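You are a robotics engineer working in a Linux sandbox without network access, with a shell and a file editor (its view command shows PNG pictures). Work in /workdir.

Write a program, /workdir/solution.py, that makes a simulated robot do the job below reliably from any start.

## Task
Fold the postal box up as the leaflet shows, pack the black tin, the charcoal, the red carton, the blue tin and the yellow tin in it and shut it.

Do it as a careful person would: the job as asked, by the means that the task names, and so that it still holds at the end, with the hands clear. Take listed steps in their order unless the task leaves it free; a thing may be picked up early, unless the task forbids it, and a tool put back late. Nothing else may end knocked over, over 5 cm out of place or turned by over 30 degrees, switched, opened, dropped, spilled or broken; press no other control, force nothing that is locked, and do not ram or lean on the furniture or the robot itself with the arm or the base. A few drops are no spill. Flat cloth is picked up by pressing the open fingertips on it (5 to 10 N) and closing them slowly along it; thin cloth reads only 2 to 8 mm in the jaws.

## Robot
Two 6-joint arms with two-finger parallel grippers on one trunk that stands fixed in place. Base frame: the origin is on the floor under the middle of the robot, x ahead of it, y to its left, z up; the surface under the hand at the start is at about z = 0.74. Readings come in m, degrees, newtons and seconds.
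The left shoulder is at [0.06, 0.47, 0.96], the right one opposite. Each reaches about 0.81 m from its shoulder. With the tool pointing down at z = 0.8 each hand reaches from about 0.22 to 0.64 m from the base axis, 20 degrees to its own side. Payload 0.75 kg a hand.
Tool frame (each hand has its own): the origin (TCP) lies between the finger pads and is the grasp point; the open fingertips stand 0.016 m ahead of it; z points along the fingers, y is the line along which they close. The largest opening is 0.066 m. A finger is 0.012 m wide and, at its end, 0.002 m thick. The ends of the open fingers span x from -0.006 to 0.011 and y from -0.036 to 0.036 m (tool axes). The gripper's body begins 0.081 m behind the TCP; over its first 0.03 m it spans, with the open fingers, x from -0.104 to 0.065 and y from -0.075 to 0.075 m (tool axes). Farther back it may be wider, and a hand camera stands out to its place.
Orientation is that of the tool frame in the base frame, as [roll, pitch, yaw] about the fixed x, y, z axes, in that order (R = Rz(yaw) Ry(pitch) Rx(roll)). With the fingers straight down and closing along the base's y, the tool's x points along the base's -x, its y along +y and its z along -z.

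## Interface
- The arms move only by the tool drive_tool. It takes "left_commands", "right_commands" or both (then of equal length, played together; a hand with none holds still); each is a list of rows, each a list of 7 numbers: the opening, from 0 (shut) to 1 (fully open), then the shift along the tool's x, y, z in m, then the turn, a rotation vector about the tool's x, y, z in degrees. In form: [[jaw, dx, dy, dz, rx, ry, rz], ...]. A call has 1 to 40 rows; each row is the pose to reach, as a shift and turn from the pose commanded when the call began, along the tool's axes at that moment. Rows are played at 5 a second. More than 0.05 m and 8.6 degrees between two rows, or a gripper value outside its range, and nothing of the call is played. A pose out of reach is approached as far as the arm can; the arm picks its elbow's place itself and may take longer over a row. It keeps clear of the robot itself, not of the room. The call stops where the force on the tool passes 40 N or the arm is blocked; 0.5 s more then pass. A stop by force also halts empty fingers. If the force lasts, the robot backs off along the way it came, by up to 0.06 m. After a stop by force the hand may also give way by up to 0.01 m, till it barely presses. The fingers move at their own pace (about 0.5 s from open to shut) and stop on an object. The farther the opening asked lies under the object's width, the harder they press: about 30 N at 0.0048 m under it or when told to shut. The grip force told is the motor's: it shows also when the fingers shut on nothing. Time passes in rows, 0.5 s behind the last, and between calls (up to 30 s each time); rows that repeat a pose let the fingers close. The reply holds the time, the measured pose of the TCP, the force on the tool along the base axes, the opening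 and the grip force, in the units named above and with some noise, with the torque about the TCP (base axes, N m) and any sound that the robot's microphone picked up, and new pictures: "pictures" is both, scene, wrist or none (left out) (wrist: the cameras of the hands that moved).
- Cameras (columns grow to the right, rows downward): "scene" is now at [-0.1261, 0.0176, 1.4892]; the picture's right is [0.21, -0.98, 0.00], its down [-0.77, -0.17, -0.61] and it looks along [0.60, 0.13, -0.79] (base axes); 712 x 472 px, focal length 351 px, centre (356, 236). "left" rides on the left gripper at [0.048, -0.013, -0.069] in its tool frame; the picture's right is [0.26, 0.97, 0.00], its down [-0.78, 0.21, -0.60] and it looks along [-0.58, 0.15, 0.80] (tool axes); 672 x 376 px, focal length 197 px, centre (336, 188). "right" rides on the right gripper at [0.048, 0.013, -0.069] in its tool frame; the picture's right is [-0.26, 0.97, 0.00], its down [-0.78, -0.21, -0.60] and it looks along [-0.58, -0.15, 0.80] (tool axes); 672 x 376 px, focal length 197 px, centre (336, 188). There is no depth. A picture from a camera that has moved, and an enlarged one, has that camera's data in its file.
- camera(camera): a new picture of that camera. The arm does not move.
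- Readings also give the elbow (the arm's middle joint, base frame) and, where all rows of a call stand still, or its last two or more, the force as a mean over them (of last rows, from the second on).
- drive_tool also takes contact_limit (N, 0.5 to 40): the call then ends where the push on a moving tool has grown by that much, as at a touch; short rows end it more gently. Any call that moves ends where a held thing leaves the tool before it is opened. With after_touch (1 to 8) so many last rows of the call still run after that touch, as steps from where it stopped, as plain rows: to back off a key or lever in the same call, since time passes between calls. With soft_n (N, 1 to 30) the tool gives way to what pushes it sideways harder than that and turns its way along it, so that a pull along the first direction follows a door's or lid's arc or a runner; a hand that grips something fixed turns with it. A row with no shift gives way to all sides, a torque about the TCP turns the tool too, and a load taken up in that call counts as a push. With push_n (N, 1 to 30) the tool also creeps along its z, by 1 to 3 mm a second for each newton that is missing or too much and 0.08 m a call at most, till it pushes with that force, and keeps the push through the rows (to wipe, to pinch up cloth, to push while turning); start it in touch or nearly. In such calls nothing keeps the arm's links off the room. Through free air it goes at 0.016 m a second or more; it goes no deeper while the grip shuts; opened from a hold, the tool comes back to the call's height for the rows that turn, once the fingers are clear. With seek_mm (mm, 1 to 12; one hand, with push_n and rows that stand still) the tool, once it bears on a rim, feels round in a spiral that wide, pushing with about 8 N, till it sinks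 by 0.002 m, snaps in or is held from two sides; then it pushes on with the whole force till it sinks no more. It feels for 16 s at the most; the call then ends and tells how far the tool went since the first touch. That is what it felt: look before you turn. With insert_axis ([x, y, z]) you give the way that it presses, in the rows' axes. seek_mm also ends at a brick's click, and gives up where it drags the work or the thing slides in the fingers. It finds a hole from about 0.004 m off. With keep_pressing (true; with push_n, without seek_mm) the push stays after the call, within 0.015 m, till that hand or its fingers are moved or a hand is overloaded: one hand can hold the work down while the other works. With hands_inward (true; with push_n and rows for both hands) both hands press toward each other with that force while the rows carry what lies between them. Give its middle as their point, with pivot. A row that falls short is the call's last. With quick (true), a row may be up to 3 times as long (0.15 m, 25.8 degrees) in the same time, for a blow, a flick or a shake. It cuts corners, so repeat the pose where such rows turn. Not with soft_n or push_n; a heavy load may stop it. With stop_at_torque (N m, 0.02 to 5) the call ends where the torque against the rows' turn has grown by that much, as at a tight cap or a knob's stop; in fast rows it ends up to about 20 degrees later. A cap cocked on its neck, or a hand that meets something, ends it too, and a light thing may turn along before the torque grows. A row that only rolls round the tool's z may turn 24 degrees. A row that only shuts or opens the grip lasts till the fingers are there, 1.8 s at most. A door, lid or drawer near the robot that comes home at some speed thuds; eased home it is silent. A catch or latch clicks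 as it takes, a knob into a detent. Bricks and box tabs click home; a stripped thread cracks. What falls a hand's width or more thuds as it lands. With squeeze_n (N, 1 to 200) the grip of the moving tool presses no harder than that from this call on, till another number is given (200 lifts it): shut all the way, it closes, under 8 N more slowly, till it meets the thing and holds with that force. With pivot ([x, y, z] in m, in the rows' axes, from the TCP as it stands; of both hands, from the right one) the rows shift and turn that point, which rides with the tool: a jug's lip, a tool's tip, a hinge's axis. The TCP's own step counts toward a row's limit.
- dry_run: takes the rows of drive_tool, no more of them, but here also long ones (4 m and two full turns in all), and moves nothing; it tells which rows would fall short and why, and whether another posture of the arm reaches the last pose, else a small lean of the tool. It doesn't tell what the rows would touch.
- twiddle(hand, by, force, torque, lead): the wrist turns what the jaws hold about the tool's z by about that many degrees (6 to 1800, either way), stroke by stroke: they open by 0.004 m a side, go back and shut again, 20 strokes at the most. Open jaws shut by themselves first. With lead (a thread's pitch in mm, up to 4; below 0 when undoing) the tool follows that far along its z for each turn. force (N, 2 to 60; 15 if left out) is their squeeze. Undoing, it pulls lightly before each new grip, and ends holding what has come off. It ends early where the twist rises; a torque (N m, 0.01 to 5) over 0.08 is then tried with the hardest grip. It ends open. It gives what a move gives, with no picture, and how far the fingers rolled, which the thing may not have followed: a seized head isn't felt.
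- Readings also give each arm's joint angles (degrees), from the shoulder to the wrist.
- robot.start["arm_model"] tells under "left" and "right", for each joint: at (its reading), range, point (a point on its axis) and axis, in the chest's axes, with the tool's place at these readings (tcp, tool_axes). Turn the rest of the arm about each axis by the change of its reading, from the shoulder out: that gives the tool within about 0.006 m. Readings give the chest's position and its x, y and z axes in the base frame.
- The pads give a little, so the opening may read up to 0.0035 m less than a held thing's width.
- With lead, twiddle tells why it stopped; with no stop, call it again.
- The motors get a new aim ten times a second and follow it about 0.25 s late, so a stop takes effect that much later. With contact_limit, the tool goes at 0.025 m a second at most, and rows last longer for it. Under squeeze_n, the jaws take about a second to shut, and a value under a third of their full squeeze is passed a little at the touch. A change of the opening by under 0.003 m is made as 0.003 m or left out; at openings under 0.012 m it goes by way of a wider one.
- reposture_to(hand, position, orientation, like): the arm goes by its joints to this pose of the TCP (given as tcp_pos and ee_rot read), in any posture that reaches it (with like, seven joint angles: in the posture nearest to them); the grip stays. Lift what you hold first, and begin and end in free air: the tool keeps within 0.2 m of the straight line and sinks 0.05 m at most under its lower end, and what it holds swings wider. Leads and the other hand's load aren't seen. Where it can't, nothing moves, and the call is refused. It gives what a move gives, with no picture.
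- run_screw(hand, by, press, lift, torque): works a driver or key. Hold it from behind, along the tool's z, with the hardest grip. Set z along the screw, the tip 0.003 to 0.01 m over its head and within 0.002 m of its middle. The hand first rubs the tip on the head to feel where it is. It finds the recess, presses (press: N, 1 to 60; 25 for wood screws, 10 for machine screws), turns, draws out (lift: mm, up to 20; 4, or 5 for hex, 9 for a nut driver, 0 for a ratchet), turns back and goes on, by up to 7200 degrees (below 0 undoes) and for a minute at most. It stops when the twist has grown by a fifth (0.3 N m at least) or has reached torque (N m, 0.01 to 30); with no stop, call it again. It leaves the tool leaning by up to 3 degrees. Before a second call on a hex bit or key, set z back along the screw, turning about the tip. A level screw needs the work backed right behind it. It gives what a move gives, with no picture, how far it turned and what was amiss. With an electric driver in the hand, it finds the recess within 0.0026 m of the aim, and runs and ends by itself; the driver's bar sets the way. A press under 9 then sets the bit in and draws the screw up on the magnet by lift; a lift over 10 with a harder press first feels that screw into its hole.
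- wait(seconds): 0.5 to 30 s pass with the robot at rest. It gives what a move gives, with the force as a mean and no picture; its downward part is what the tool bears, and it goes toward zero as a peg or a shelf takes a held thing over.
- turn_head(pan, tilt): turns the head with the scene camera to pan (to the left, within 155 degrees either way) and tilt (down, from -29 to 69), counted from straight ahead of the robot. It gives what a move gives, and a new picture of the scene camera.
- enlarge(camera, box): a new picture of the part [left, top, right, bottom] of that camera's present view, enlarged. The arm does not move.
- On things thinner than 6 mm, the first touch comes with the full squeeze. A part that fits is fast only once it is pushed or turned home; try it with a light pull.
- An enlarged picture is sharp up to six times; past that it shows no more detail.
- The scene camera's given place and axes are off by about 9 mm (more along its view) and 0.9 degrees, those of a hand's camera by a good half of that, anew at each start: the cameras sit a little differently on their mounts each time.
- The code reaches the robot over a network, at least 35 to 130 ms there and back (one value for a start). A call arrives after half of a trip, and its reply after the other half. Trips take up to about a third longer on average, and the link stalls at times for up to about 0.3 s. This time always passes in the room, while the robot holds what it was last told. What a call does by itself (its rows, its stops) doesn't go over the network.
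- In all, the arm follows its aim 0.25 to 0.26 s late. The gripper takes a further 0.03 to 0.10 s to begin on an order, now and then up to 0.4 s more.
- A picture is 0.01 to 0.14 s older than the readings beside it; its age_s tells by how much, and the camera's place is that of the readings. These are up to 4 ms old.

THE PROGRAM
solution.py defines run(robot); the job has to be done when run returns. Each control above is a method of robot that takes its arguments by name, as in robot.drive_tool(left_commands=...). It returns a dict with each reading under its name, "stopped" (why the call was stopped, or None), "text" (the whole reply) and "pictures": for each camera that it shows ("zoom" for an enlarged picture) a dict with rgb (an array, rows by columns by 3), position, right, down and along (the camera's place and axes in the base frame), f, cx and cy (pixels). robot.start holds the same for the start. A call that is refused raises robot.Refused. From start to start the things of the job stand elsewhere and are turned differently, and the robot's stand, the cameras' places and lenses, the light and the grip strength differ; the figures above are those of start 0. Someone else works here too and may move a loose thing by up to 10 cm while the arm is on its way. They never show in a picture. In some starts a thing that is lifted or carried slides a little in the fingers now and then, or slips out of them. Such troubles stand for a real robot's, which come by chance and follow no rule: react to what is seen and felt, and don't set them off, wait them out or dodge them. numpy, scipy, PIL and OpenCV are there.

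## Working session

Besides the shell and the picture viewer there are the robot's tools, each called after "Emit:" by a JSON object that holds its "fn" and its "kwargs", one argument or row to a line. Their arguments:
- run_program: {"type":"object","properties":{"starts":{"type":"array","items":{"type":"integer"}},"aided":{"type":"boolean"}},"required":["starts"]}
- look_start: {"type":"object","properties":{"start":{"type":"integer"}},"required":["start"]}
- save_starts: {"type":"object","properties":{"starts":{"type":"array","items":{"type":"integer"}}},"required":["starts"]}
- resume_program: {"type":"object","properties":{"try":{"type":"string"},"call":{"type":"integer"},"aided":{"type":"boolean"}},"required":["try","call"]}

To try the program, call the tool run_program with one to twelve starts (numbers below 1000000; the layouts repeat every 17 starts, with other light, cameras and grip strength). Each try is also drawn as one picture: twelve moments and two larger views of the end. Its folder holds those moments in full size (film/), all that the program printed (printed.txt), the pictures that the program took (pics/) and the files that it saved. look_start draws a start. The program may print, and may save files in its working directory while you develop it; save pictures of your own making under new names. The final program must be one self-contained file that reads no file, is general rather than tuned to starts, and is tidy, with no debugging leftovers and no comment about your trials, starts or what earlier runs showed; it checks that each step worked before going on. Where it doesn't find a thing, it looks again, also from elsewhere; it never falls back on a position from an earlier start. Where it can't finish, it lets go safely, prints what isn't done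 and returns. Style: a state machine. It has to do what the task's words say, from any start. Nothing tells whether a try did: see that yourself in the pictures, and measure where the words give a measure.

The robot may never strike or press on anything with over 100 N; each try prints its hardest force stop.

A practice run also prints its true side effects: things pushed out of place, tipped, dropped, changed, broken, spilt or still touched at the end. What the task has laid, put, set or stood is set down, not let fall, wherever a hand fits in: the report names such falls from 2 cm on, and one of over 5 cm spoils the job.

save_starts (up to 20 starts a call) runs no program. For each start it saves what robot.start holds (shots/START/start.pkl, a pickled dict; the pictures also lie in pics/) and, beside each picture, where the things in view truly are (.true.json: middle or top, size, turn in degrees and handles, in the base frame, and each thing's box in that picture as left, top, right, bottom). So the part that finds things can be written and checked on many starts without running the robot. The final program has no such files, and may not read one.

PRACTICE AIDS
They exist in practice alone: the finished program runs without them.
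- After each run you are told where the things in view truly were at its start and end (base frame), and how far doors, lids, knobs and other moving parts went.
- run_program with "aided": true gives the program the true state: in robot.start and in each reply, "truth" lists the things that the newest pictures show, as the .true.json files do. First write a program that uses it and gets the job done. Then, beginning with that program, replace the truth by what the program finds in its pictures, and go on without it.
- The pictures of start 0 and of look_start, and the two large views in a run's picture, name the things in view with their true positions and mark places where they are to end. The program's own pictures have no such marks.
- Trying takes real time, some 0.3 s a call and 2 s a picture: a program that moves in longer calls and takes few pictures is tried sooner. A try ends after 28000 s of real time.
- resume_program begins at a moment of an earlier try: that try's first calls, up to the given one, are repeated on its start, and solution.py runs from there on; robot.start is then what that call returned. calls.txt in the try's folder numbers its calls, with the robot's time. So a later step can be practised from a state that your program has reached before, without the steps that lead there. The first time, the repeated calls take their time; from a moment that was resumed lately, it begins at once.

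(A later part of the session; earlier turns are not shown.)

View /workdir/runs/088_start52/film.png

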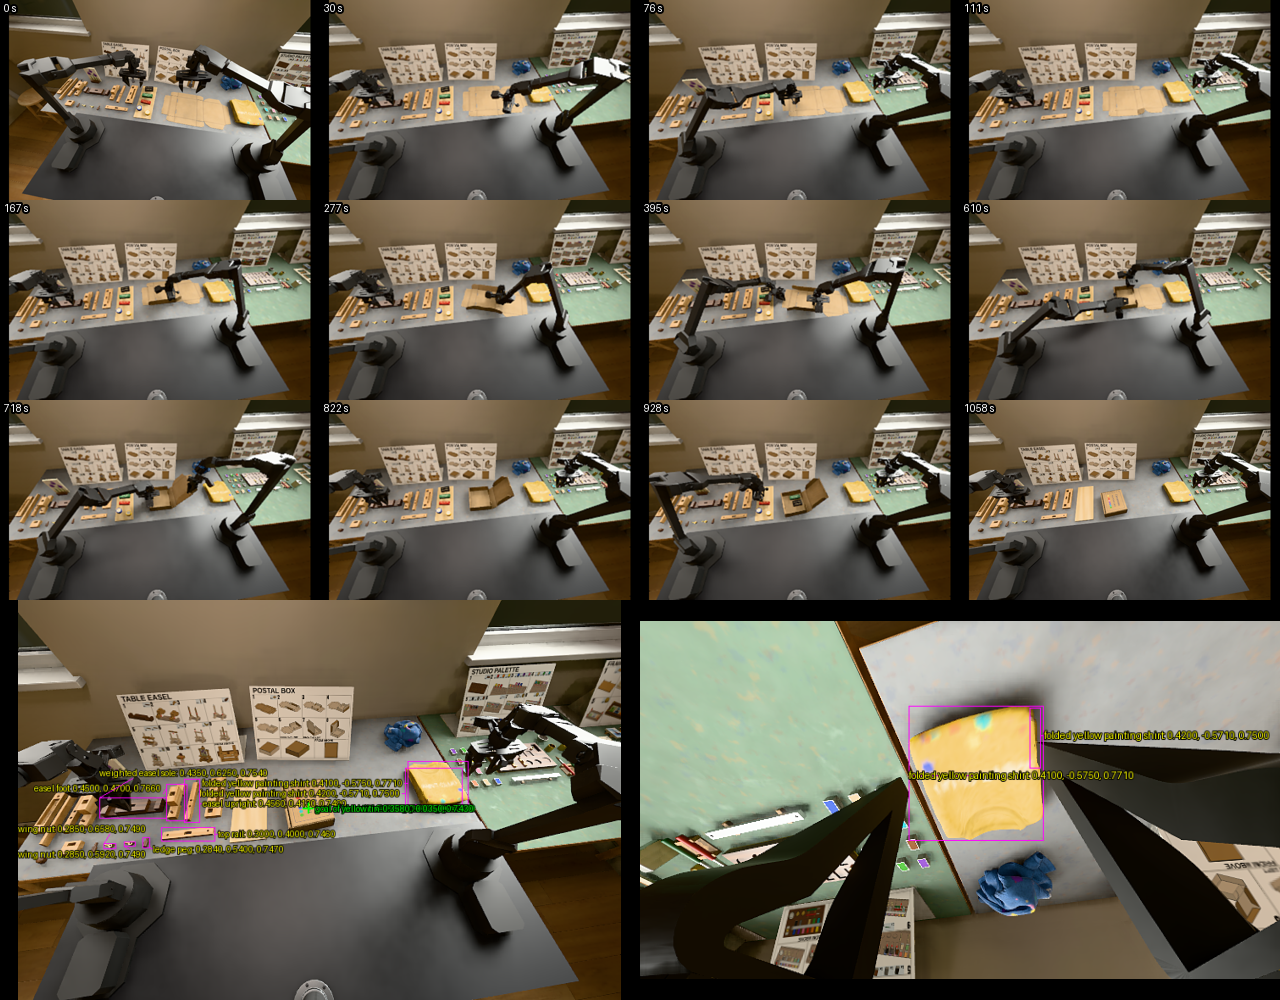

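```bash
cd /workdir && cat src/h_front.py src/i_lid.py
```

```text
# ----------------------------------------------------------- the front wall
# The right hand lifts the box by a side so that a finger of the left hand gets under the front strip and sweeps it
# up and over. Then the left hand pushes the strip down inside the box, straddles the wall and squeezes the tabs home.

# The angles of the strip's three creases, and the force that it takes to hold them.
SWEEP = [(16, 3, 3, 2), (35, 6, 5, 3), (50, 8, 6, 4), (65, 10, 7, 5), (80, 11, 8, 6), (90, 15, 9, 8), (90, 30, 10, 8),
         (90, 48, 11, 9), (90, 66, 12, 10), (90, 84, 13, 11)]
SPRING_BACK = [(88, 72, 10, 8), (78, 64, 6, 5), (66, 56, 3, 2), (52, 48, 0, 0), (40, 40, 0, 0)]
TUCK = [(66, 56, 3, 2), (78, 66, 6, 5), (88, 80, 10, 8), (90, 90, 13, 11), (90, 92, 24, 12), (90, 90, 38, 9),
        (90, 86, 54, 6), (90, 80, 70, 4), (90, 74, 88, 2), (90, 70, 104, 0)]
DOUBLE_WALL, ROLL_UP, ROLL_DOWN = 0.0096, 6.5, -8
HOLDS = [(NEAR, 0.025, 20), (NEAR, 0.04, 20), (NEAR, 0.03, 30), (NEAR, 0.02, 38)]


def on_strip(box, x, along, front, top, inner, force):
    """A spot on the outside of the inner wall, and the push there."""
    strip = box.but({'front': front, 'top': top, 'inner': inner})
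    return strip.on('inner', x, INNER_Y - along, -CARD / 2), force * strip.frame('inner')[0][:, 2]


def keep_off_plate(*boxes):
    """The robot's plate overhangs the table; card that is raised under it gets caught."""
    for box in boxes:
        x, _, z = np.vstack(box.pieces()).T
        if ((x < PLATE_EDGE - 0.004) & (z > TABLE + 0.05)).any():
            raise Setback('the card is too near the robot')


def hoisted(box, share=1.0):
    return box.but({'z': TABLE + 0.06 * share, 'roll': -6.5 * share})


def sweep_ways(box, x, heading):
    """The lower fingertip goes in under the strip, along SWEEP, and back out."""
    R, ways = tool_axes(turn(Z, heading) @ box.y, 47), []
    for stage in SWEEP + SPRING_BACK:
        spot, push = on_strip(box, x, 0.025, *stage)
        ways.append(tip_way(spot, R, OPEN, -1, push))
    first = ways[0]._replace(wrench=NO_WRENCH)
    return [shifted(first, -0.065 * box.y + 0.04 * Z), shifted(first, -0.045 * box.y + 0.004 * Z), first, *ways,
            shifted(ways[-1], 0.05 * Z - 0.03 * box.y)]


def tuck_ways(box, x, pitch):
    """The front fingertip pushes the strip over and down; the other finger closes in on the wall from outside."""
    start, _ = on_strip(box, x, 0.033, box['front'], box['top'], box['inner'], 0)
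    ways = [tip_way(start - 0.022 * box.y + h * Z, tool_axes(box.y, 10, pitch), OPEN, 1) for h in (0.05, 0)]
    for stage in TUCK:
        spot, push = on_strip(box, x, 0.033, *stage)
        lean = np.interp(stage[2], (38, 88), (10, -2))
        gap = (spot - box(0, -HALF_Y - CARD / 2)) @ box.y / cos(lean)
        opening = min(OPEN, gap + np.interp(stage[2], (10, 13, 24, 38), (0.03, 0.02, 0.006, 0)))
        pinching = np.interp(stage[2], (22, 60), (0, 1))
        ways.append(tip_way(spot, tool_axes(box.y, lean, pitch), opening, 1, push - pinching * (push @ box.y) * box.y,
                            opening - 0.003 * pinching))
    return ways + [rolled(ways[-1], box, ROLL_DOWN, 8)]


def rolled(way, box, angle, force=0, ask=0.0):
    """The fingers rolled about the wall that they hold; over 0 this lifts the inner one."""
    return tip_way(way.p + way.R @ TIP, turn(box.x, angle) @ way.R, 0, force=-force * Z, ask=ask)


def plan_pair(rig, box, ways_for, options, holds, places):
    """The left hand's waypoints and flip, and how the right one holds the box at each of these places meanwhile."""
    left, right = rig.left, rig.right

    def held(hold):
        return [hold_way(box, *hold, force=12), hold_way(box, *hold, rise=0.065), *[hold_way(b, *hold) for b in places]]

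    holds = [hold for hold in holds if right.can(held(hold), NOBODY)]
    for option in options if holds else ():
        ways = ways_for(box, *option)
        for flip in FLIPS:
            if left.strain(ways[::2], flip, NOBODY) <= 0:
                beside = left.body_along(ways[::2], flip)
                for hold in holds:
                    if right.can(held(hold), beside):
                        return ways, flip, hold, beside
    raise Setback('the front wall is out of reach')


def plan_sweep(rig, box):
    keep_off_plate(hoisted(box))
    return plan_pair(rig, box, sweep_ways, itertools.product((0.065, 0.045), (22, 10, 34)), HOLDS, [hoisted(box)])


def plan_tuck(rig, box):
    return plan_pair(rig, box, tuck_ways, itertools.product((0.015, -0.015, 0.035), (10, 20, 30, 38)),
                     [*HOLDS, (FAR, 0.03, 15)], [])


def sweep_front(rig, ways, flip, hold, beside):
    left, right, box = rig.left, rig.right, rig.box
    entry, sweep, back = ways[:3], ways[3:3 + len(SWEEP)], ways[3 + len(SWEEP):]
    left.jump(entry[0], flip=flip)
    take_side(right, box, *hold, beside=beside)
    right.move(*[hold_way(hoisted(box, k), *hold) for k in steps(0, 1, 0.2)])
    left.move(*entry, entry[-1], step=0.015)
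    show(left, 'under')
    right.move(*[hold_way(hoisted(box, k), *hold, force=12 * (1 - k)) for k in steps(1, 0, 0.125)])
    left.move(*sweep, step=0.006)
    rig.call('wait', seconds=5)
    show(left, 'over')
    left.move(*back, step=0.012)
    show(left, 'back')
    leave_side(right)


def squeeze_wall(arm, box):
    """Close on the double wall. Rolling one way lifts the tabs over the floor, rolling back sinks them till they click."""
    R, clicks, roll = arm.way.R, arm.rig.clicks, 0
    for _ in range(8):
        arm.grip(0, 4)
        way = tip_way(arm.tip(), R, 0)
        if arm.opening > DOUBLE_WALL + 0.0012:
            arm.move(*[rolled(way, box, a) for a in (*steps(roll, ROLL_UP, 1.5), *[ROLL_UP] * 12)])
            roll = ROLL_UP
            show(arm, 'rolled up')
        if arm.opening < DOUBLE_WALL - 0.003:
            break
        closed = arm.opening <= DOUBLE_WALL + 0.0012
        if closed:
            arm.move(*[rolled(way, box, a, 8) for a in (*steps(roll, ROLL_DOWN, 1.5), *[ROLL_DOWN] * 6)])
            show(arm, 'rolled down')
            arm.move(arm.way._replace(wrench=NO_WRENCH))
            if arm.rig.clicks > clicks:
                return
        roll = ROLL_UP if closed else 0
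        arm.grip(arm.opening + 0.005)
        arm.move(rolled(way, box, roll, ask=arm.way.opening), twist=3)
    raise Setback('the tabs did not go into their slots')


def tuck_front(rig, ways, flip, hold, beside):
    left, right, box = rig.left, rig.right, rig.box
    take_side(right, box, *hold, beside=beside)
    right.move(hold_way(box, *hold, force=6), hold_way(box, *hold, force=12))
    left.jump(ways[0], flip=flip)
    left.move(*ways[:2], step=0.015)
    left.move(*ways[2:6], step=0.005)
    show(left, 'over')
    left.move(*ways[6:9], step=0.003)
    show(left, 'half')
    left.move(*ways[9:-1], step=0.003)
    show(left, 'down')
    squeeze_wall(left, box)
    left.grip(0.022)
    left.shift(0.08 * Z)
    leave_side(right)


def seat_ways(box, heading):
    """The flat back of the lower finger on top of the wall."""
    R = tool_axes(turn(Z, heading) @ box.y, 52)
    return [tip_way(box(0.015, -0.062, 0.0504 + rise), R, OPEN, -1, force * unit(0.25 * box.y - Z))
            for rise, force in ((0.04, 0), (0.004, 0), (0, 9), (0, 18), (0, 27))]


def plan_seat(rig, box):
    return seat_ways(box, rig.left.first_that_fits(lambda a: seat_ways(box, a), (10, 20, 0))),


def seat_front(rig, ways):
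    arm = rig.left
    arm.jump(ways[0], ways)
    arm.move(*ways, *ways[-1:] * 12, step=0.015)
    show(arm, 'seated')
    arm.move(*ways[::-1], step=0.015)


# ------------------------------------------------------------------ the lid
# The left hand holds the tray by its front wall while the right one raises the lid and twists its wings and flap in.

GRASPS = [(x, pitch, lean) for lean in (0, 5) for x in (0.0, 0.04) for pitch in (10, 20, 30)]
FLAP_GRIPS = (0, 20), (0, 30), (0.03, 15), (0, 10), (-0.04, 20)


def grasp_way(box, x, pitch, lean, opening=0.0, rise=0.0, force=0):
    """The double front wall between the fingers."""
    R = box.R @ tool_axes(Y, lean, pitch)
    return tip_way(box(x, -HALF_Y + 0.0033, 0.014 + rise), R, opening, force=-force * Z)


def grasp_ways(box, grasp):
    return [grasp_way(box, *grasp, 0.032, 0.06), grasp_way(box, *grasp, 0.032), grasp_way(box, *grasp, force=14)]


def take_front(arm, box, grasp, flip):
    top, low, down = grasp_ways(box, grasp)
    arm.jump(top, flip=flip)
    arm.move(top, low, low, low, step=0.02)
    arm.grip(0, 4)
    if not DOUBLE_WALL - 0.004 < arm.opening < DOUBLE_WALL + 0.004:
        raise Setback('the fingers missed the front wall')


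def leave_front(arm):
    arm.move(arm.way._replace(wrench=NO_WRENCH))
    arm.grip(0.028)
    arm.shift(0.07 * Z)


def plan_lid(rig, box, ways_for, options, places=()):
    """The right hand's waypoints and flip, and the left hand's grasp and flip, also for these places of the box."""
    left, right = rig.left, rig.right
    for grasp, left_flip in itertools.product(GRASPS, FLIPS):
        held = grasp_ways(box, grasp) + [grasp_way(b, *grasp) for b in places]
        if left.strain(held, left_flip, NOBODY) <= 0:
            beside = left.body_along(held[2:], left_flip)
            for option in options:
                ways = ways_for(box, *option)
                for flip in FLIPS:
                    if right.strain(ways, flip, beside) <= 0:
                        return ways, flip, grasp, left_flip
            break
    raise Setback('the lid is out of reach')


def tipped(box, angle):
    """The box tipped up on the lower edge of its front wall."""
    edge = HALF_Y + CARD / 2
    x, y, z = box(0, edge * (cos(angle) - 1), edge * sin(angle))
    return box.but({'x': x, 'y': y, 'z': z, 'roll': angle})


def raise_ways(box, x, heading):
    """The lower fingertip goes in under the flap, swings the back wall upright, and comes back out."""
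    R, ways = tool_axes(turn(Z, heading) @ -box.y, 55), []
    for back, lid, force in RAISE:
        lifted = box.but({'back': back, 'lid': lid})
        ways.append(tip_way(lifted.on('flap', x, FLAP_Y + 0.01, -CARD / 2), R, OPEN, -1,
                            force * lifted.frame('flap')[0][:, 2]))
    return [shifted(ways[0], 0.1 * box.y + 0.02 * Z), shifted(ways[0], 0.085 * box.y), *ways,
            shifted(ways[-1], 0.04 * box.y + 0.02 * Z)]


RAISE = [(11, 6, 0), (22, 8, 2), (34, 8, 2), (48, 8, 2), (62, 8, 2), (76, 8, 2), (90, 14, 2), (90, 32, 2),
         (78, 22, 1), (62, 15, 0), (42, 8, 0)]
TIPPING = 15


def plan_raise(rig, box):
    keep_off_plate(box.but({'back': 25, 'lid': 8}))
    return plan_lid(rig, box, raise_ways, list(itertools.product((-0.04, 0), (0, -20, 20, -40))), [tipped(box, TIPPING)])


def raise_lid(rig, ways, flip, grasp, left_flip):
    left, right, box = rig.left, rig.right, rig.box
    take_front(left, box, grasp, left_flip)
    right.jump(ways[0], flip=flip)
    left.move(*[grasp_way(tipped(box, a), *grasp) for a in steps(0, TIPPING, 3)])
    right.move(*ways[:3], ways[2], step=0.015)
    show(right, 'under')
    left.move(*[grasp_way(tipped(box, a), *grasp, force=14 * (1 - a / TIPPING)) for a in steps(TIPPING, 0, 2)])
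    show(left, 'lowered')
    right.move(*ways[3:10], step=0.015)
    rig.call('wait', seconds=5)
    show(right, 'up')
    right.move(*ways[10:], step=0.02)
    leave_front(left)


def twist_way(box, name, spot, inward, angle, opening=0.0, rise=0.0):
    """A wing or the flap between the fingers. On the flat blank, their tips are at the spot and they point inward."""
    R, p = box.but({name: angle}).frame(name)
    return tip_way(p + R @ (spot - rise * inward), R @ np.column_stack([np.cross(Z, inward), Z, inward]), opening)


def twist_ways(box, name, spot, inward, far, back):
    """Take hold, lean the lid to this angle of the back wall, fold far, let it spring back, and let go."""
    start, rest, leaning = box[name], 0.62 * far, box.but({'back': back})

    def way(box, angle, *more):
        return twist_way(box, name, spot, inward, angle, *more)

    there = [way(box.but({'back': a}), start) for a in np.linspace(box['back'], back, 4)[1:]]
    home = [way(box.but({'back': a}), rest) for a in np.linspace(back, box['back'], 4)[1:]]
    return [way(box, start, 0.034, 0.055), way(box, start, 0.034), *there,
            *[way(leaning, a) for a in np.linspace(start, far, 13)[1:]],
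            *[way(leaning, a) for a in np.linspace(far, rest, 5)[1:]], *home, way(box, rest, 0.024, 0.05)]


def wing_ways(box, s, pitch, back):
    return twist_ways(box, ('wing', s), np.array([s * (LID_X + 0.026), 0.249, 0]),
                      np.array([-s * sin(pitch), -cos(pitch), 0]), 158, back)


def flap_ways(box, x, pitch, back):
    return twist_ways(box, 'flap', np.array([x, FLAP_Y + 0.013, 0]), np.array([-sin(pitch), -cos(pitch), 0]), 118, back)


def plan_wing(s, rig, box):
    return plan_lid(rig, box, wing_ways, [(s, pitch, back) for pitch in (30, 22, 15) for back in (box['back'], 66)])


def plan_flap(rig, box):
    return plan_lid(rig, box, flap_ways, [(*grip, box['back'] + more) for more in (0, -12, 12) for grip in FLAP_GRIPS])


def twist(rig, ways, flip, grasp, left_flip):
    left, right = rig.left, rig.right
    take_front(left, rig.box, grasp, left_flip)
    left.move(grasp_way(rig.box, *grasp, force=7), grasp_way(rig.box, *grasp, force=14))
    right.jump(ways[0], flip=flip)
    right.move(ways[0], *ways[1:2] * 3, step=0.02)
    right.grip(0, 4)
    show(right, 'pinched')
    if right.opening < 0.0008:
        raise Setback('the fingers missed the lid')
    right.move(*ways[2:11], step=0.015)
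    show(right, 'half')
    right.move(*ways[11:17], step=0.015)
    rig.call('wait', seconds=7)
    show(right, 'twisted')
    right.move(*ways[17:-1], step=0.015)
    right.grip(0.024)
    right.move(ways[-1])
    leave_front(left)
```

```bash
cd /workdir && for d in runs/088* runs/087*; do echo $d; grep -E '== fold|top=|click' $d/log.txt | sed -n '/inner wall down/,$p' | sed -E 's/ +/ /g' | sed -E 's/.*== fold (.*)/\n\1:/; s/.*(top=[0-9./]+).*(inner=[0-9./]+).*/\1 \2/; s/.*(top=[0-9./]+).*/\1/; s/.*heard(.*)/HEARD\1/' | cut -c1-60| tr '\n' ' ' ; echo; done
```

```text
runs/088_start40
 fold the inner wall down:  fold the inner wall down: HEARD: click, click top=/90  press the tabs home: top=94.8  fold the back wall up:  fold in the near wing:  fold in the far wing:  fold the flap in:  press the tabs home: top=94.7  shut the lid: 
runs/088_start41
 fold the inner wall down:  fold the inner wall down: HEARD: click, click top=/90  press the tabs home: top=93.8  fold the back wall up:  fold in the near wing:  fold in the far wing:  fold the flap in:  press the tabs home: top=95.0  shut the lid: 
runs/088_start44
 fold the inner wall down:  fold the inner wall down: HEARD: click, click top=/90  press the tabs home: top=94.9  fold the back wall up:  fold in the near wing:  fold in the far wing:  fold the flap in:  press the tabs home: top=94.3  shut the lid: 
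runs/088_start47
 fold the inner wall down:  fold the inner wall down: HEARD: click, click top=/90  press the tabs home: top=93.6  fold the back wall up:  fold in the near wing:  fold in the far wing:  fold the flap in:  press the tabs home: top=94.4  shut the lid: 
runs/088_start49
 fold the inner wall down:  fold the inner wall down: HEARD: click, click top=/90  press the tabs home: top=94.6  fold the back wall up:  fold in the near wing:  fold in the far wing:  fold the flap in:  press the tabs home: top=94.5  shut the lid: 
runs/088_start52
 fold the inner wall down: HEARD: click, click top=/90  press the tabs home: top=95.0  fold the back wall up:  fold the back wall up:  fold in the near wing:  fold in the far wing:  fold the flap in:  press the tabs home: top=95.0  shut the lid: 
runs/087_start36
 fold the inner wall down:  fold the inner wall down: HEARD: click, click top=/90  press the tabs home: top=94.9  fold the back wall up:  fold in the near wing:  fold in the far wing:  fold the flap in:  press the tabs home: top=94.9 top=/92  shut the lid: 
runs/087_start39
 fold the inner wall down:  fold the inner wall down: HEARD: click, click top=/90  press the tabs home: top=94.4  fold the back wall up:  fold in the near wing:  fold in the far wing:  fold the flap in:  press the tabs home: top=94.2  shut the lid: 
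runs/087_start43
 fold the inner wall down: top=/53  fold the inner wall down: HEARD: click, click top=/90  press the tabs home: top=95.0  fold the back wall up:  fold in the near wing:  fold in the far wing:  fold the flap in:  press the tabs home: top=94.0  shut the lid: 
runs/087_start45
 fold the inner wall down:  fold the inner wall down: HEARD: click, click top=/90  press the tabs home: top=90.1  fold the back wall up:  fold in the near wing:  fold in the far wing:  fold the flap in:  press the tabs home: top=95.0 top=/88  shut the lid: 
runs/087_start46
 fold the inner wall down:  fold the inner wall down: HEARD: click, click top=/90  press the tabs home: top=94.9  fold the back wall up:  fold in the near wing:  fold in the far wing:  fold the flap in:  press the tabs home: top=94.2 
runs/087_start59
 fold the inner wall down:  fold the inner wall down: HEARD: click, click top=/90  press the tabs home: top=94.9  fold the back wall up:  fold in the near wing:  fold in the far wing:  fold the flap in:  press the tabs home: top=94.3 
```

```bash
cd /workdir && cat src/c_model.py src/e_sight.py
```

```text
# ------------------------------------------------------- the box as a model
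# The blank's frame: origin under the middle of its floor, x toward the near side, y toward the lid.

CARD = 0.003
HALF_X, HALF_Y, WALL = 0.0965, 0.0815, 0.0467
EAR_Y, LID_X, LID_Y, FLAP_Y, TOP_Y, INNER_Y = 0.078, 0.092, 0.1294, 0.281, -0.1296, -0.1362
TABS = 0.032, 0.073
NEAR, FAR, FRONT, BACK = 1, -1, -1, 1


class Panel:
    """A convex piece of the blank. Its outline begins and ends on the crease that it hangs on."""

    def __init__(self, parent, outline):
        self.parent = parent
        self.outline = np.column_stack([outline, np.zeros(len(outline))])
        middle = self.outline.mean(axis=0)
        self.sides = list(zip(self.outline, np.roll(self.outline, -1, axis=0)))
        normals = [unit(np.cross(b - a, Z)) for a, b in self.sides]
        self.normals = np.array([n * np.sign(n @ (a - middle)) for n, a in zip(normals, self.outline)])
        self.pivot, self.axis = self.outline[0], np.cross(Z, self.normals[-1])

    def beyond(self, points):
        """How far each point lies outside the outline; below 0 inside."""
        return (points @ self.normals.T - (self.outline * self.normals).sum(axis=1)).max(axis=1)


def make_panels():
    def both(*half):
        return [*half, *[(-x, y) for x, y in reversed(half)]]

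    panels = {
        'floor': Panel(None, both((HALF_X, -HALF_Y), (HALF_X, HALF_Y))),
        'front': Panel('floor', both((0.0962, -HALF_Y), (0.0962, TOP_Y))),
        'top': Panel('front', both((0.0925, TOP_Y), (0.0925, INNER_Y))),
        'inner': Panel('top', both((0.0923, INNER_Y), (0.0898, -0.1803))),
        'back': Panel('floor', both((0.0955, HALF_Y), (0.0955, LID_Y))),
        'lid': Panel('back', both((LID_X, LID_Y), (LID_X, FLAP_Y))),
        'flap': Panel('lid', both((0.0868, FLAP_Y), (0.0753, 0.3208))),
    }
    for s in (NEAR, FAR):
        def half(*points):
            return [(s * x, y) for x, y in points]
        rim = HALF_X + WALL
        panels['side', s] = Panel('floor', half((HALF_X, -EAR_Y), (rim, -EAR_Y), (rim, EAR_Y), (HALF_X, EAR_Y)))
        for t, end in ((FRONT, 0.1366), (BACK, 0.1326)):
            panels['ear', s, t] = Panel(('side', s), half(
                (0.0988, t * EAR_Y), (0.0988, t * end), (0.1312, t * end), (0.1413, t * (end - 0.0196)),
                (0.1413, t * EAR_Y)))
        panels['wing', s] = Panel('lid', half(
            (LID_X, 0.135), (0.0995, 0.1365), (0.1065, 0.1415), (0.1149, 0.150), (0.123, 0.1625), (0.1312, 0.1785),
            (0.1312, 0.2592), (LID_X, 0.2744)))
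    return panels


PANELS = make_panels()


def make_rims(spacing=0.005):
    """Points along each panel's outline: place, outward normal, and the crease it lies on, if any."""
    rims = {}
    for name, panel in PANELS.items():
        rim = []
        for k, ((a, b), normal) in enumerate(zip(panel.sides, panel.normals)):
            crease = name if k == len(panel.sides) - 1 and panel.parent else None
            for other, child in PANELS.items():
                if child.parent == name and child.normals[-1] @ normal < -0.999:
                    crease = other
            n = max(1, round(np.linalg.norm(b - a) / spacing))
            rim += [(a + (b - a) * (i + 0.5) / n, normal, crease) for i in range(n)]
        rims[name] = [r for r in rim if not (name == 'inner' and TABS[0] < abs(r[0][0]) < TABS[1] and r[2] is None)]
    for s in (NEAR, FAR):
        for x in s * np.arange(TABS[0] + 0.006, TABS[1] - 0.005, spacing):
            rims['floor'] += [(np.array([x, -0.0766, 0]), Y, None), (np.array([x, -0.0722, 0]), -Y, None)]
    return {name: (np.array([r[0] for r in rim]), np.array([r[1] for r in rim]), [r[2] for r in rim])
            for name, rim in rims.items()}


RIMS = make_rims()


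class Thing:
    """Something on the table, described by named values: its place, its turn and, for the box, its creases."""

    def __init__(self, values):
        self.values = v = {'z': TABLE, 'roll': 0.0, **values}
        self.centre = np.array([v['x'], v['y'], v['z']])
        self.R = turn(Z, v['yaw']) @ turn(X, v['roll'])
        self.x, self.y = self.R[:, 0], self.R[:, 1]

    def __getitem__(self, name):
        return self.values[name]

    def __call__(self, x, y, z=0.0):
        return self.centre + self.R @ (x, y, z)

    def but(self, values):
        return type(self)({**self.values, **values})

    def local(self, points):
        return (points - self.centre) @ self.R

    def frame(self, name):
        return self.R, self.centre

    def place(self, name, points):
        R, p = self.frame(name)
        return points @ R.T + p


class Box(Thing):
    """Where the blank lies and how far each of its creases is folded."""

    def __init__(self, values):
        super().__init__({**dict.fromkeys(PANELS, 0.0), **values})
        self.frames = {}

    def frame(self, name):
        """Turn and shift that take a panel's middle plane from the flat blank to the room."""
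        if name not in self.frames:
            panel = PANELS[name]
            if panel.parent is None:
                self.frames[name] = self.R, self(0, 0, CARD / 2)
            else:
                R, p = self.frame(panel.parent)
                fold = turn(panel.axis, self[name])
                self.frames[name] = R @ fold, p + R @ (panel.pivot - fold @ panel.pivot)
        return self.frames[name]

    def on(self, name, x, y, z=0.0):
        """Where a point of the flat blank is now."""
        R, p = self.frame(name)
        return p + R @ (x, y, z)

    def holds(self, good):
        x, y, _ = self.local(good.centre)
        return abs(x) < HALF_X and abs(y) < HALF_Y

    def pieces(self):
        return [self.place(name, panel.outline) for name, panel in PANELS.items()]

    def distance(self, points, names=PANELS):
        """Roughly how far each point is from the nearest of these panels."""
        gaps = []
        for name in names:
            panel, (R, p) = PANELS[name], self.frame(name)
            local = (points - p) @ R
            gaps.append(np.hypot(np.maximum(panel.beyond(local), 0), local[:, 2]))
        return np.min(gaps, axis=0) - CARD / 2

    def hides(self, points, eye, skip):
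        """Which of the points lie behind a panel as seen from the eye."""
        hidden = np.zeros(len(points), bool)
        for name, panel in PANELS.items():
            if name != skip:
                R, p = self.frame(name)
                local, e = (points - p) @ R, (eye - p) @ R
                through = (local[:, 2] * e[2] < 0) & (np.abs(local[:, 2]) > 0.001)
                if through.any():
                    q = local[through]
                    hidden[through] |= panel.beyond(q + (e - q) * (q[:, 2] / (q[:, 2] - e[2]))[:, None]) < 0.002
        return hidden

    def edges(self, eye):
        """The points on the panels' outlines that are in view, on the face turned to the eye."""
        found = {}
        for name, (points, normals, creases) in RIMS.items():
            R, p = self.frame(name)
            points = points + Z * CARD / 2 * np.sign((eye - p) @ R[:, 2])
            keep = np.array([c is None or abs(self[c]) > 40 for c in creases])
            keep &= ~self.hides(self.place(name, points), eye, name)
            if keep.any():
                found[name] = points[keep], normals[keep]
        return found


# Size across, along and up; place in the box; and the test that its colour passes.
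Kind = namedtuple('Kind', 'size slot colour')
GOODS = {
    'black tin': Kind((0.046, 0.072, 0.020), (0.002, 0.030), lambda r, g, b: (r < 58) & (g < 1.1 * r) & (b > 0.55 * g)),
    'charcoal': Kind((0.030, 0.085, 0.020), (-0.055, 0.025), lambda r, g, b: (g > 1.12 * r) & (g > 1.1 * b)),
    'red carton': Kind((0.026, 0.078, 0.018), (0.055, 0.028), lambda r, g, b: (r > 1.75 * g) & (r > 40)),
    'blue tin': Kind((0.04, 0.04, 0.021), (-0.008, -0.039), lambda r, g, b: (b > 1.2 * r) & (b > 1.2 * g)),
    'yellow tin': Kind((0.04, 0.04, 0.021), (0.047, -0.039),
                       lambda r, g, b: (1.93 * g > b + r + 12) & (r > g) & (g > 1.42 * b)),
}
BOARD, TIN_BEVEL = 0.748, 0.002


def black_or_glaring(r, g, b):
    return (g < 1.1 * r) & (b > 0.88 * g - 6)


class Good(Thing):
    """One of the things to be packed; its y axis runs along it."""

    def __init__(self, values):
        super().__init__(values)
        self.name = values['name']
        self.kind = GOODS[self.name]
        self.width, self.length, self.height = self.kind.size[::-1] if values.get('fallen') else self.kind.size
        self.round, self.tin = self.width == self.length, self.name.endswith('tin')

    def postures(self):
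        """A carton that has fallen may lie on its side."""
        return [self] if self.tin else [self.but({'fallen': fallen}) for fallen in (False, True)]

    def at(self, point):
        return self.but(dict(zip('xyz', point)))

    def rim(self):
        """Points round its foot, and the outward normals there."""
        if self.round:
            normals = np.array([turn(Z, a) @ X for a in range(0, 360, 10)])
            return normals * self.width / 2, normals
        half = np.array([self.width, self.length, 0]) / 2
        rim = [((n + t * np.cross(Z, n)) * half, n) for n in (X, Y, -X, -Y) for t in np.linspace(-0.85, 0.85, 10)]
        return np.array(rim).transpose(1, 0, 2)

    def pieces(self):
        """What shows of it in its own colour. The black tin's wall mirrors the ground, so its lid has to do."""
        foot = self.rim()[0] if self.round else np.array([(x * self.width / 2, y * self.length / 2, 0)
                                                          for x in (-1, 1) for y in (-1, 1)])
        top = foot + self.height * Z
        return [self.place(self.name, top if self.tin and not self.round else np.vstack([foot, top]))]

    def edges(self, eye):
        """Its outline against what lies round it."""
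        points, normals = self.rim()
        facing = normals @ unit(self.local(eye) * (1, 1, 0))
        if self.tin:
            points, normals, facing = (values[facing < 0.3] for values in (points, normals, facing))
            points = points - (not self.round) * TIN_BEVEL * (normals + Z)
        return {self.name: (points + np.outer((facing < 0) | self.tin, self.height * Z), normals)}

    def distance(self, points):
        x, y, z = self.local(points).T
        beside = (np.hypot(x, y) - self.width / 2 if self.round else
                  np.maximum(np.abs(x) - self.width / 2, np.abs(y) - self.length / 2))
        return np.maximum(beside, z - self.height)


class Sight:
    """The head's camera, set right by the flat blank, and the tracking of the box with it."""

    def __init__(self, rig):
        self.rig, self.pose, self.grey, self.whole = rig, (None, None), GREY, None

    def turn_to(self, pan, tilt):
        picture = self.rig.call('turn_head', pan=pan, tilt=tilt)['pictures']['scene']
        self.pose, self.grey = (None, None), table_colour(picture)
        self.whole = View(picture, self.grey)

    def wide(self):
        return View(self.rig.call('camera', camera='scene')['pictures']['scene'], self.grey, *self.pose)

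    def close_up(self, points, margin):
        """An enlarged view that holds these points."""
        whole = self.whole if self.pose[0] is None else self.whole.seen_from(*self.pose)
        uv = whole.project(points)
        size = np.array(whole.rgb.shape[1::-1])
        half = size * min(0.5, ((np.ptp(uv, axis=0) / 2 + margin) / size).max())
        middle = np.clip((uv.min(axis=0) + uv.max(axis=0)) / 2, half, size - half)
        reply = self.rig.call('enlarge', camera='scene', box=[int(v) for v in (*(middle - half), *(middle + half))])
        return View(reply['pictures']['zoom'], self.grey, *self.pose)

    def view_of(self, *boxes):
        return self.close_up(np.vstack([box.place(name, PANELS[name].outline) for box in boxes for name in PANELS]), 14)

    def read_box(self, likeness, box, loose):
        """Fit the box to a view; loose gives the range of each crease that may have turned."""
        view, lying = likeness.view, {'x': 0.02, 'y': 0.02, 'yaw': 5}
        box, _ = fit_box([view], box, lying, (20, 14, 9, 6, 4, 3))
        if loose:
            box = best_angles(likeness, box, loose)
        folded = [name for name in PANELS if name in loose or abs(box[name]) > 3]
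        return fit_box([view], box, {**lying, **dict.fromkeys(folded, 2)}, (5, 4, 3, 2, 2))[0]

    def best_reading(self, guesses, loose):
        """The box as it best explains a close view, from several guesses; and the share of its outline that fits."""
        least = {name: low for name, (low, _) in loose.items()}
        likeness = Likeness(self.view_of(*guesses, guesses[0].but(least)), guesses[0])
        found = max((self.read_box(likeness, guess, loose) for guess in guesses), key=likeness)
        return likeness.view.agreement(found), found

    def survey(self, guesses, loose):
        """Find the box again, starting from how it may be; the likeliest guess comes first."""
        fit, found = self.best_reading(guesses, loose)
        if fit < 0.55:
            wide = self.wide()
            moved = [find(wide, guess, guess['yaw'] + np.arange(-60, 61, 4))[1] for guess in guesses]
            fit, found = max((fit, found), self.best_reading(moved, loose), key=lambda reading: reading[0])
        if fit < 0.45:
            raise Setback('lost sight of the box')
        self.rig.box = found
        return found

    def hand_view(self, arm):
        picture = self.rig.call('camera', camera=arm.hand)['pictures'][arm.hand]
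        return View(picture, arm.grey, *arm.camera_pose(arm.joints, picture))

    def view_round(self, centre, span):
        return self.close_up(centre + span * np.array([X + Y, X - Y, -X + Y, -X - Y]), 0)

    def view_from_above(self, point):
        """What the left hand's camera sees of a place."""
        arm = self.rig.left
        ways = [tip_way(point + 0.13 * Z - d * outward(arm.hand, point), tool_axes(-X, 0, pitch), OPEN)
                for d in (0, 0.05, 0.1) for pitch in (20, 35)]
        arm.jump(arm.first_that_fits(lambda way: [way], ways))
        arm.grip(OPEN)
        view = self.hand_view(arm)
        arm.park()
        return view

    def stand(self, view, good):
        """The good moved along the line of sight till it stands on what lies under it."""
        return good.at(view.eye + (good.centre - view.eye) * (self.rig.level_under(good) - view.eye[2]) / (good['z'] - view.eye[2]))

    def read_good(self, view, good, span):
        """How well the good fits a view, and the good as it fits best; `span` is how far off it is likely to be."""
        view = view.looking_for(good.kind.colour)
        rest, readings = copy.copy(view), [fit_good(view, self.stand(view, good))]
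        rest.mask = view.mask.copy()
        for _ in range(3):
            if max(fit for fit, _ in readings) > 0.7:
                break
            score, patch = find(rest, good, [good['yaw']] if good.round else good['yaw'] + np.arange(-90, 90, 10), span)
            patch = self.stand(view, patch)
            readings += [(0.6 * score, patch), *(fit_good(view, posture) for posture in patch.postures())]
            cv2.fillConvexPoly(rest.mask, cv2.convexHull(view.project(patch.pieces()[0]).astype(np.int32)), 0)
        print('     fits', good.name, np.round([r[0] for r in readings], 2)) if len(readings) > 1 else None  # dev
        return max(readings, key=lambda reading: reading[0])

    def find_good(self, good, view):
        """Look for a good in this view, then farther round where it was, then from above."""
        def readings():
            yield self.read_good(view, good, 0.3)
            for span in (0.2, 0.35):
                yield self.read_good(self.view_round(good.centre, span), good, 0.4)
            for point in (good.centre, self.rig.box.centre) if self.rig.left.errors.any() else ():
                with suppress(Setback):
                    yield self.read_good(self.view_from_above(point), good, 0.4)

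        best = 0, good
        for reading in readings():
            best = max(best, reading, key=lambda reading: reading[0])
            if best[0] > 0.45:
                break
        if best[0] < 0.25:
            raise Setback(f'the {good.name} is not to be seen')
        self.rig.goods[good.name] = best[1]

    def find_goods(self):
        goods = list(self.rig.goods.values())
        view = self.close_up(np.array([good.centre + 0.08 * d for good in goods for d in (X + Y, -X - Y)]), 0)
        for good in goods:
            self.find_good(good, view)

    def at_hand(self, good):
        """A good as the left hand's camera shows it at the fingers; None if it is not to be made out there."""
        view = self.hand_view(self.rig.left).looking_for(black_or_glaring if good.name == 'black tin' else good.kind.colour)
        fit, found = max((fit_good(view, good.at(good(0, y))) for y in (0, 0.01, -0.01, 0.02, -0.02, 0.03, -0.03)),
                         key=lambda reading: reading[0])
        print('     at hand', round(fit, 2), (good.local(found.centre) * 1000).round(1), round(found['yaw'] - good['yaw']))  # dev
        return found if fit > 0.4 else None

    def map_table(self):
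        """Find the goods, the ones of a rare colour first, and all else that stands round the flat blank."""
        rig, wide = self.rig, self.wide()
        middle = next(iter(rig.goods.values()), None) or max(
            (find(wide.looking_for(GOODS[name].colour), Good({'name': name, 'x': 0.42, 'y': 0.12, 'yaw': 180}),
                  range(90, 270, 10), 0.6) for name in ('charcoal', 'red carton')), key=lambda pair: pair[0])[1]
        view = self.view_round(middle.centre, 0.22)
        for name in GOODS:
            self.find_good(Good({'name': name, 'x': middle['x'], 'y': middle['y'], 'z': BOARD, 'yaw': 180}), view)
        rig.table = Table(wide, rig.box, rig.goods.values())

    def set_by(self, view, box):
        view = fit_camera(view, box, (30, 22, 16, 12, 8, 5, 3, 2, 2, 2))
        self.pose, self.rig.box = (view.eye, view.R), box

    def find_blank(self):
        flat = Box({'x': 0.4, 'y': -0.15, 'yaw': 0})
        for pan, tilt in ((-8, 55), (-25, 50), (10, 50)):
            self.turn_to(pan, tilt)
            score, box = find(self.whole, flat, range(0, 360, 4))
            if score > 0.45:
                view = self.view_of(box)
                box, _ = fit_box([view], box, {'x': 0.02, 'y': 0.02, 'yaw': 5}, (20, 14, 10, 8))
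                self.set_by(view, box)
                return self.survey([box], {})
        raise Setback('found no flat box')

    def calibration_ways(self, arm, box, count):
        """Varied poses from which the hand's camera looks at the blank."""
        picture = self.rig.call('camera', camera=arm.hand)['pictures'][arm.hand]
        gaze = arm.read()[1].T @ picture['along']
        dice, ways = np.random.default_rng(0), []
        span, aim = ((-0.15, 0.2), box(0, 0.03)) if arm.hand == 'right' else ((-0.36, 0.05), box(0, -0.08))
        for _ in range(20000):
            spot = box(*dice.uniform((-0.14, span[0], 0.06), (0.14, span[1], 0.13)))
            heading, side = (turn(Z, a) @ X for a in dice.uniform(0, 360, 2))
            way = tip_way(spot, turn(side, dice.uniform(0, 45)) @ tool_axes(heading), OPEN)
            ray = way.R @ gaze
            if (ray[2] < -0.6 and np.linalg.norm(spot - ray * (spot[2] + 0.06 - TABLE) / ray[2] - aim) < 0.14
                    and self.rig.room(way.p + HAND_POINTS @ way.R.T).min() > 0.03 and arm.strain([way], np.eye(3)) < -4):
                ways.append(way)
                if len(ways) == count:
                    break
        return sorted(ways, key=lambda way: arm.joints_for(way, None, np.eye(3))[5])

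    def calibrate(self, arm, count):
        """Learn from the flat blank how far an arm is from its readings. The right arm also sets the head's camera."""
        box, shots, first = self.rig.box, [], arm is self.rig.right
        for way in self.calibration_ways(arm, box, count):
            with suppress(Setback):
                arm.jump(way, flip=np.eye(3))
                self.rig.call('wait', seconds=0.5)
                picture = self.rig.call('camera', camera=arm.hand)['pictures'][arm.hand]
                shots.append((arm.joints, picture))
        arm.park()
        view = self.view_of(box)
        if len(shots) < 6 or np.linalg.norm(self.read_box(Likeness(view, box), box, {}).centre - box.centre) > 0.002:
            raise Setback('the box was moved while the arm was being measured')
        arm.grey = card_colour([picture for _, picture in shots], box) / CARD_ON_TABLE
        errors, box, agreements = fit_arm(arm, shots, box, first)
        print('agree', np.round(agreements, 2))  # dev
        if np.median(agreements) < 0.6:
            raise Setback(f'the {arm.hand} hand\'s pictures do not agree')
        arm.errors = errors
        if first:
            self.set_by(view, box)
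```

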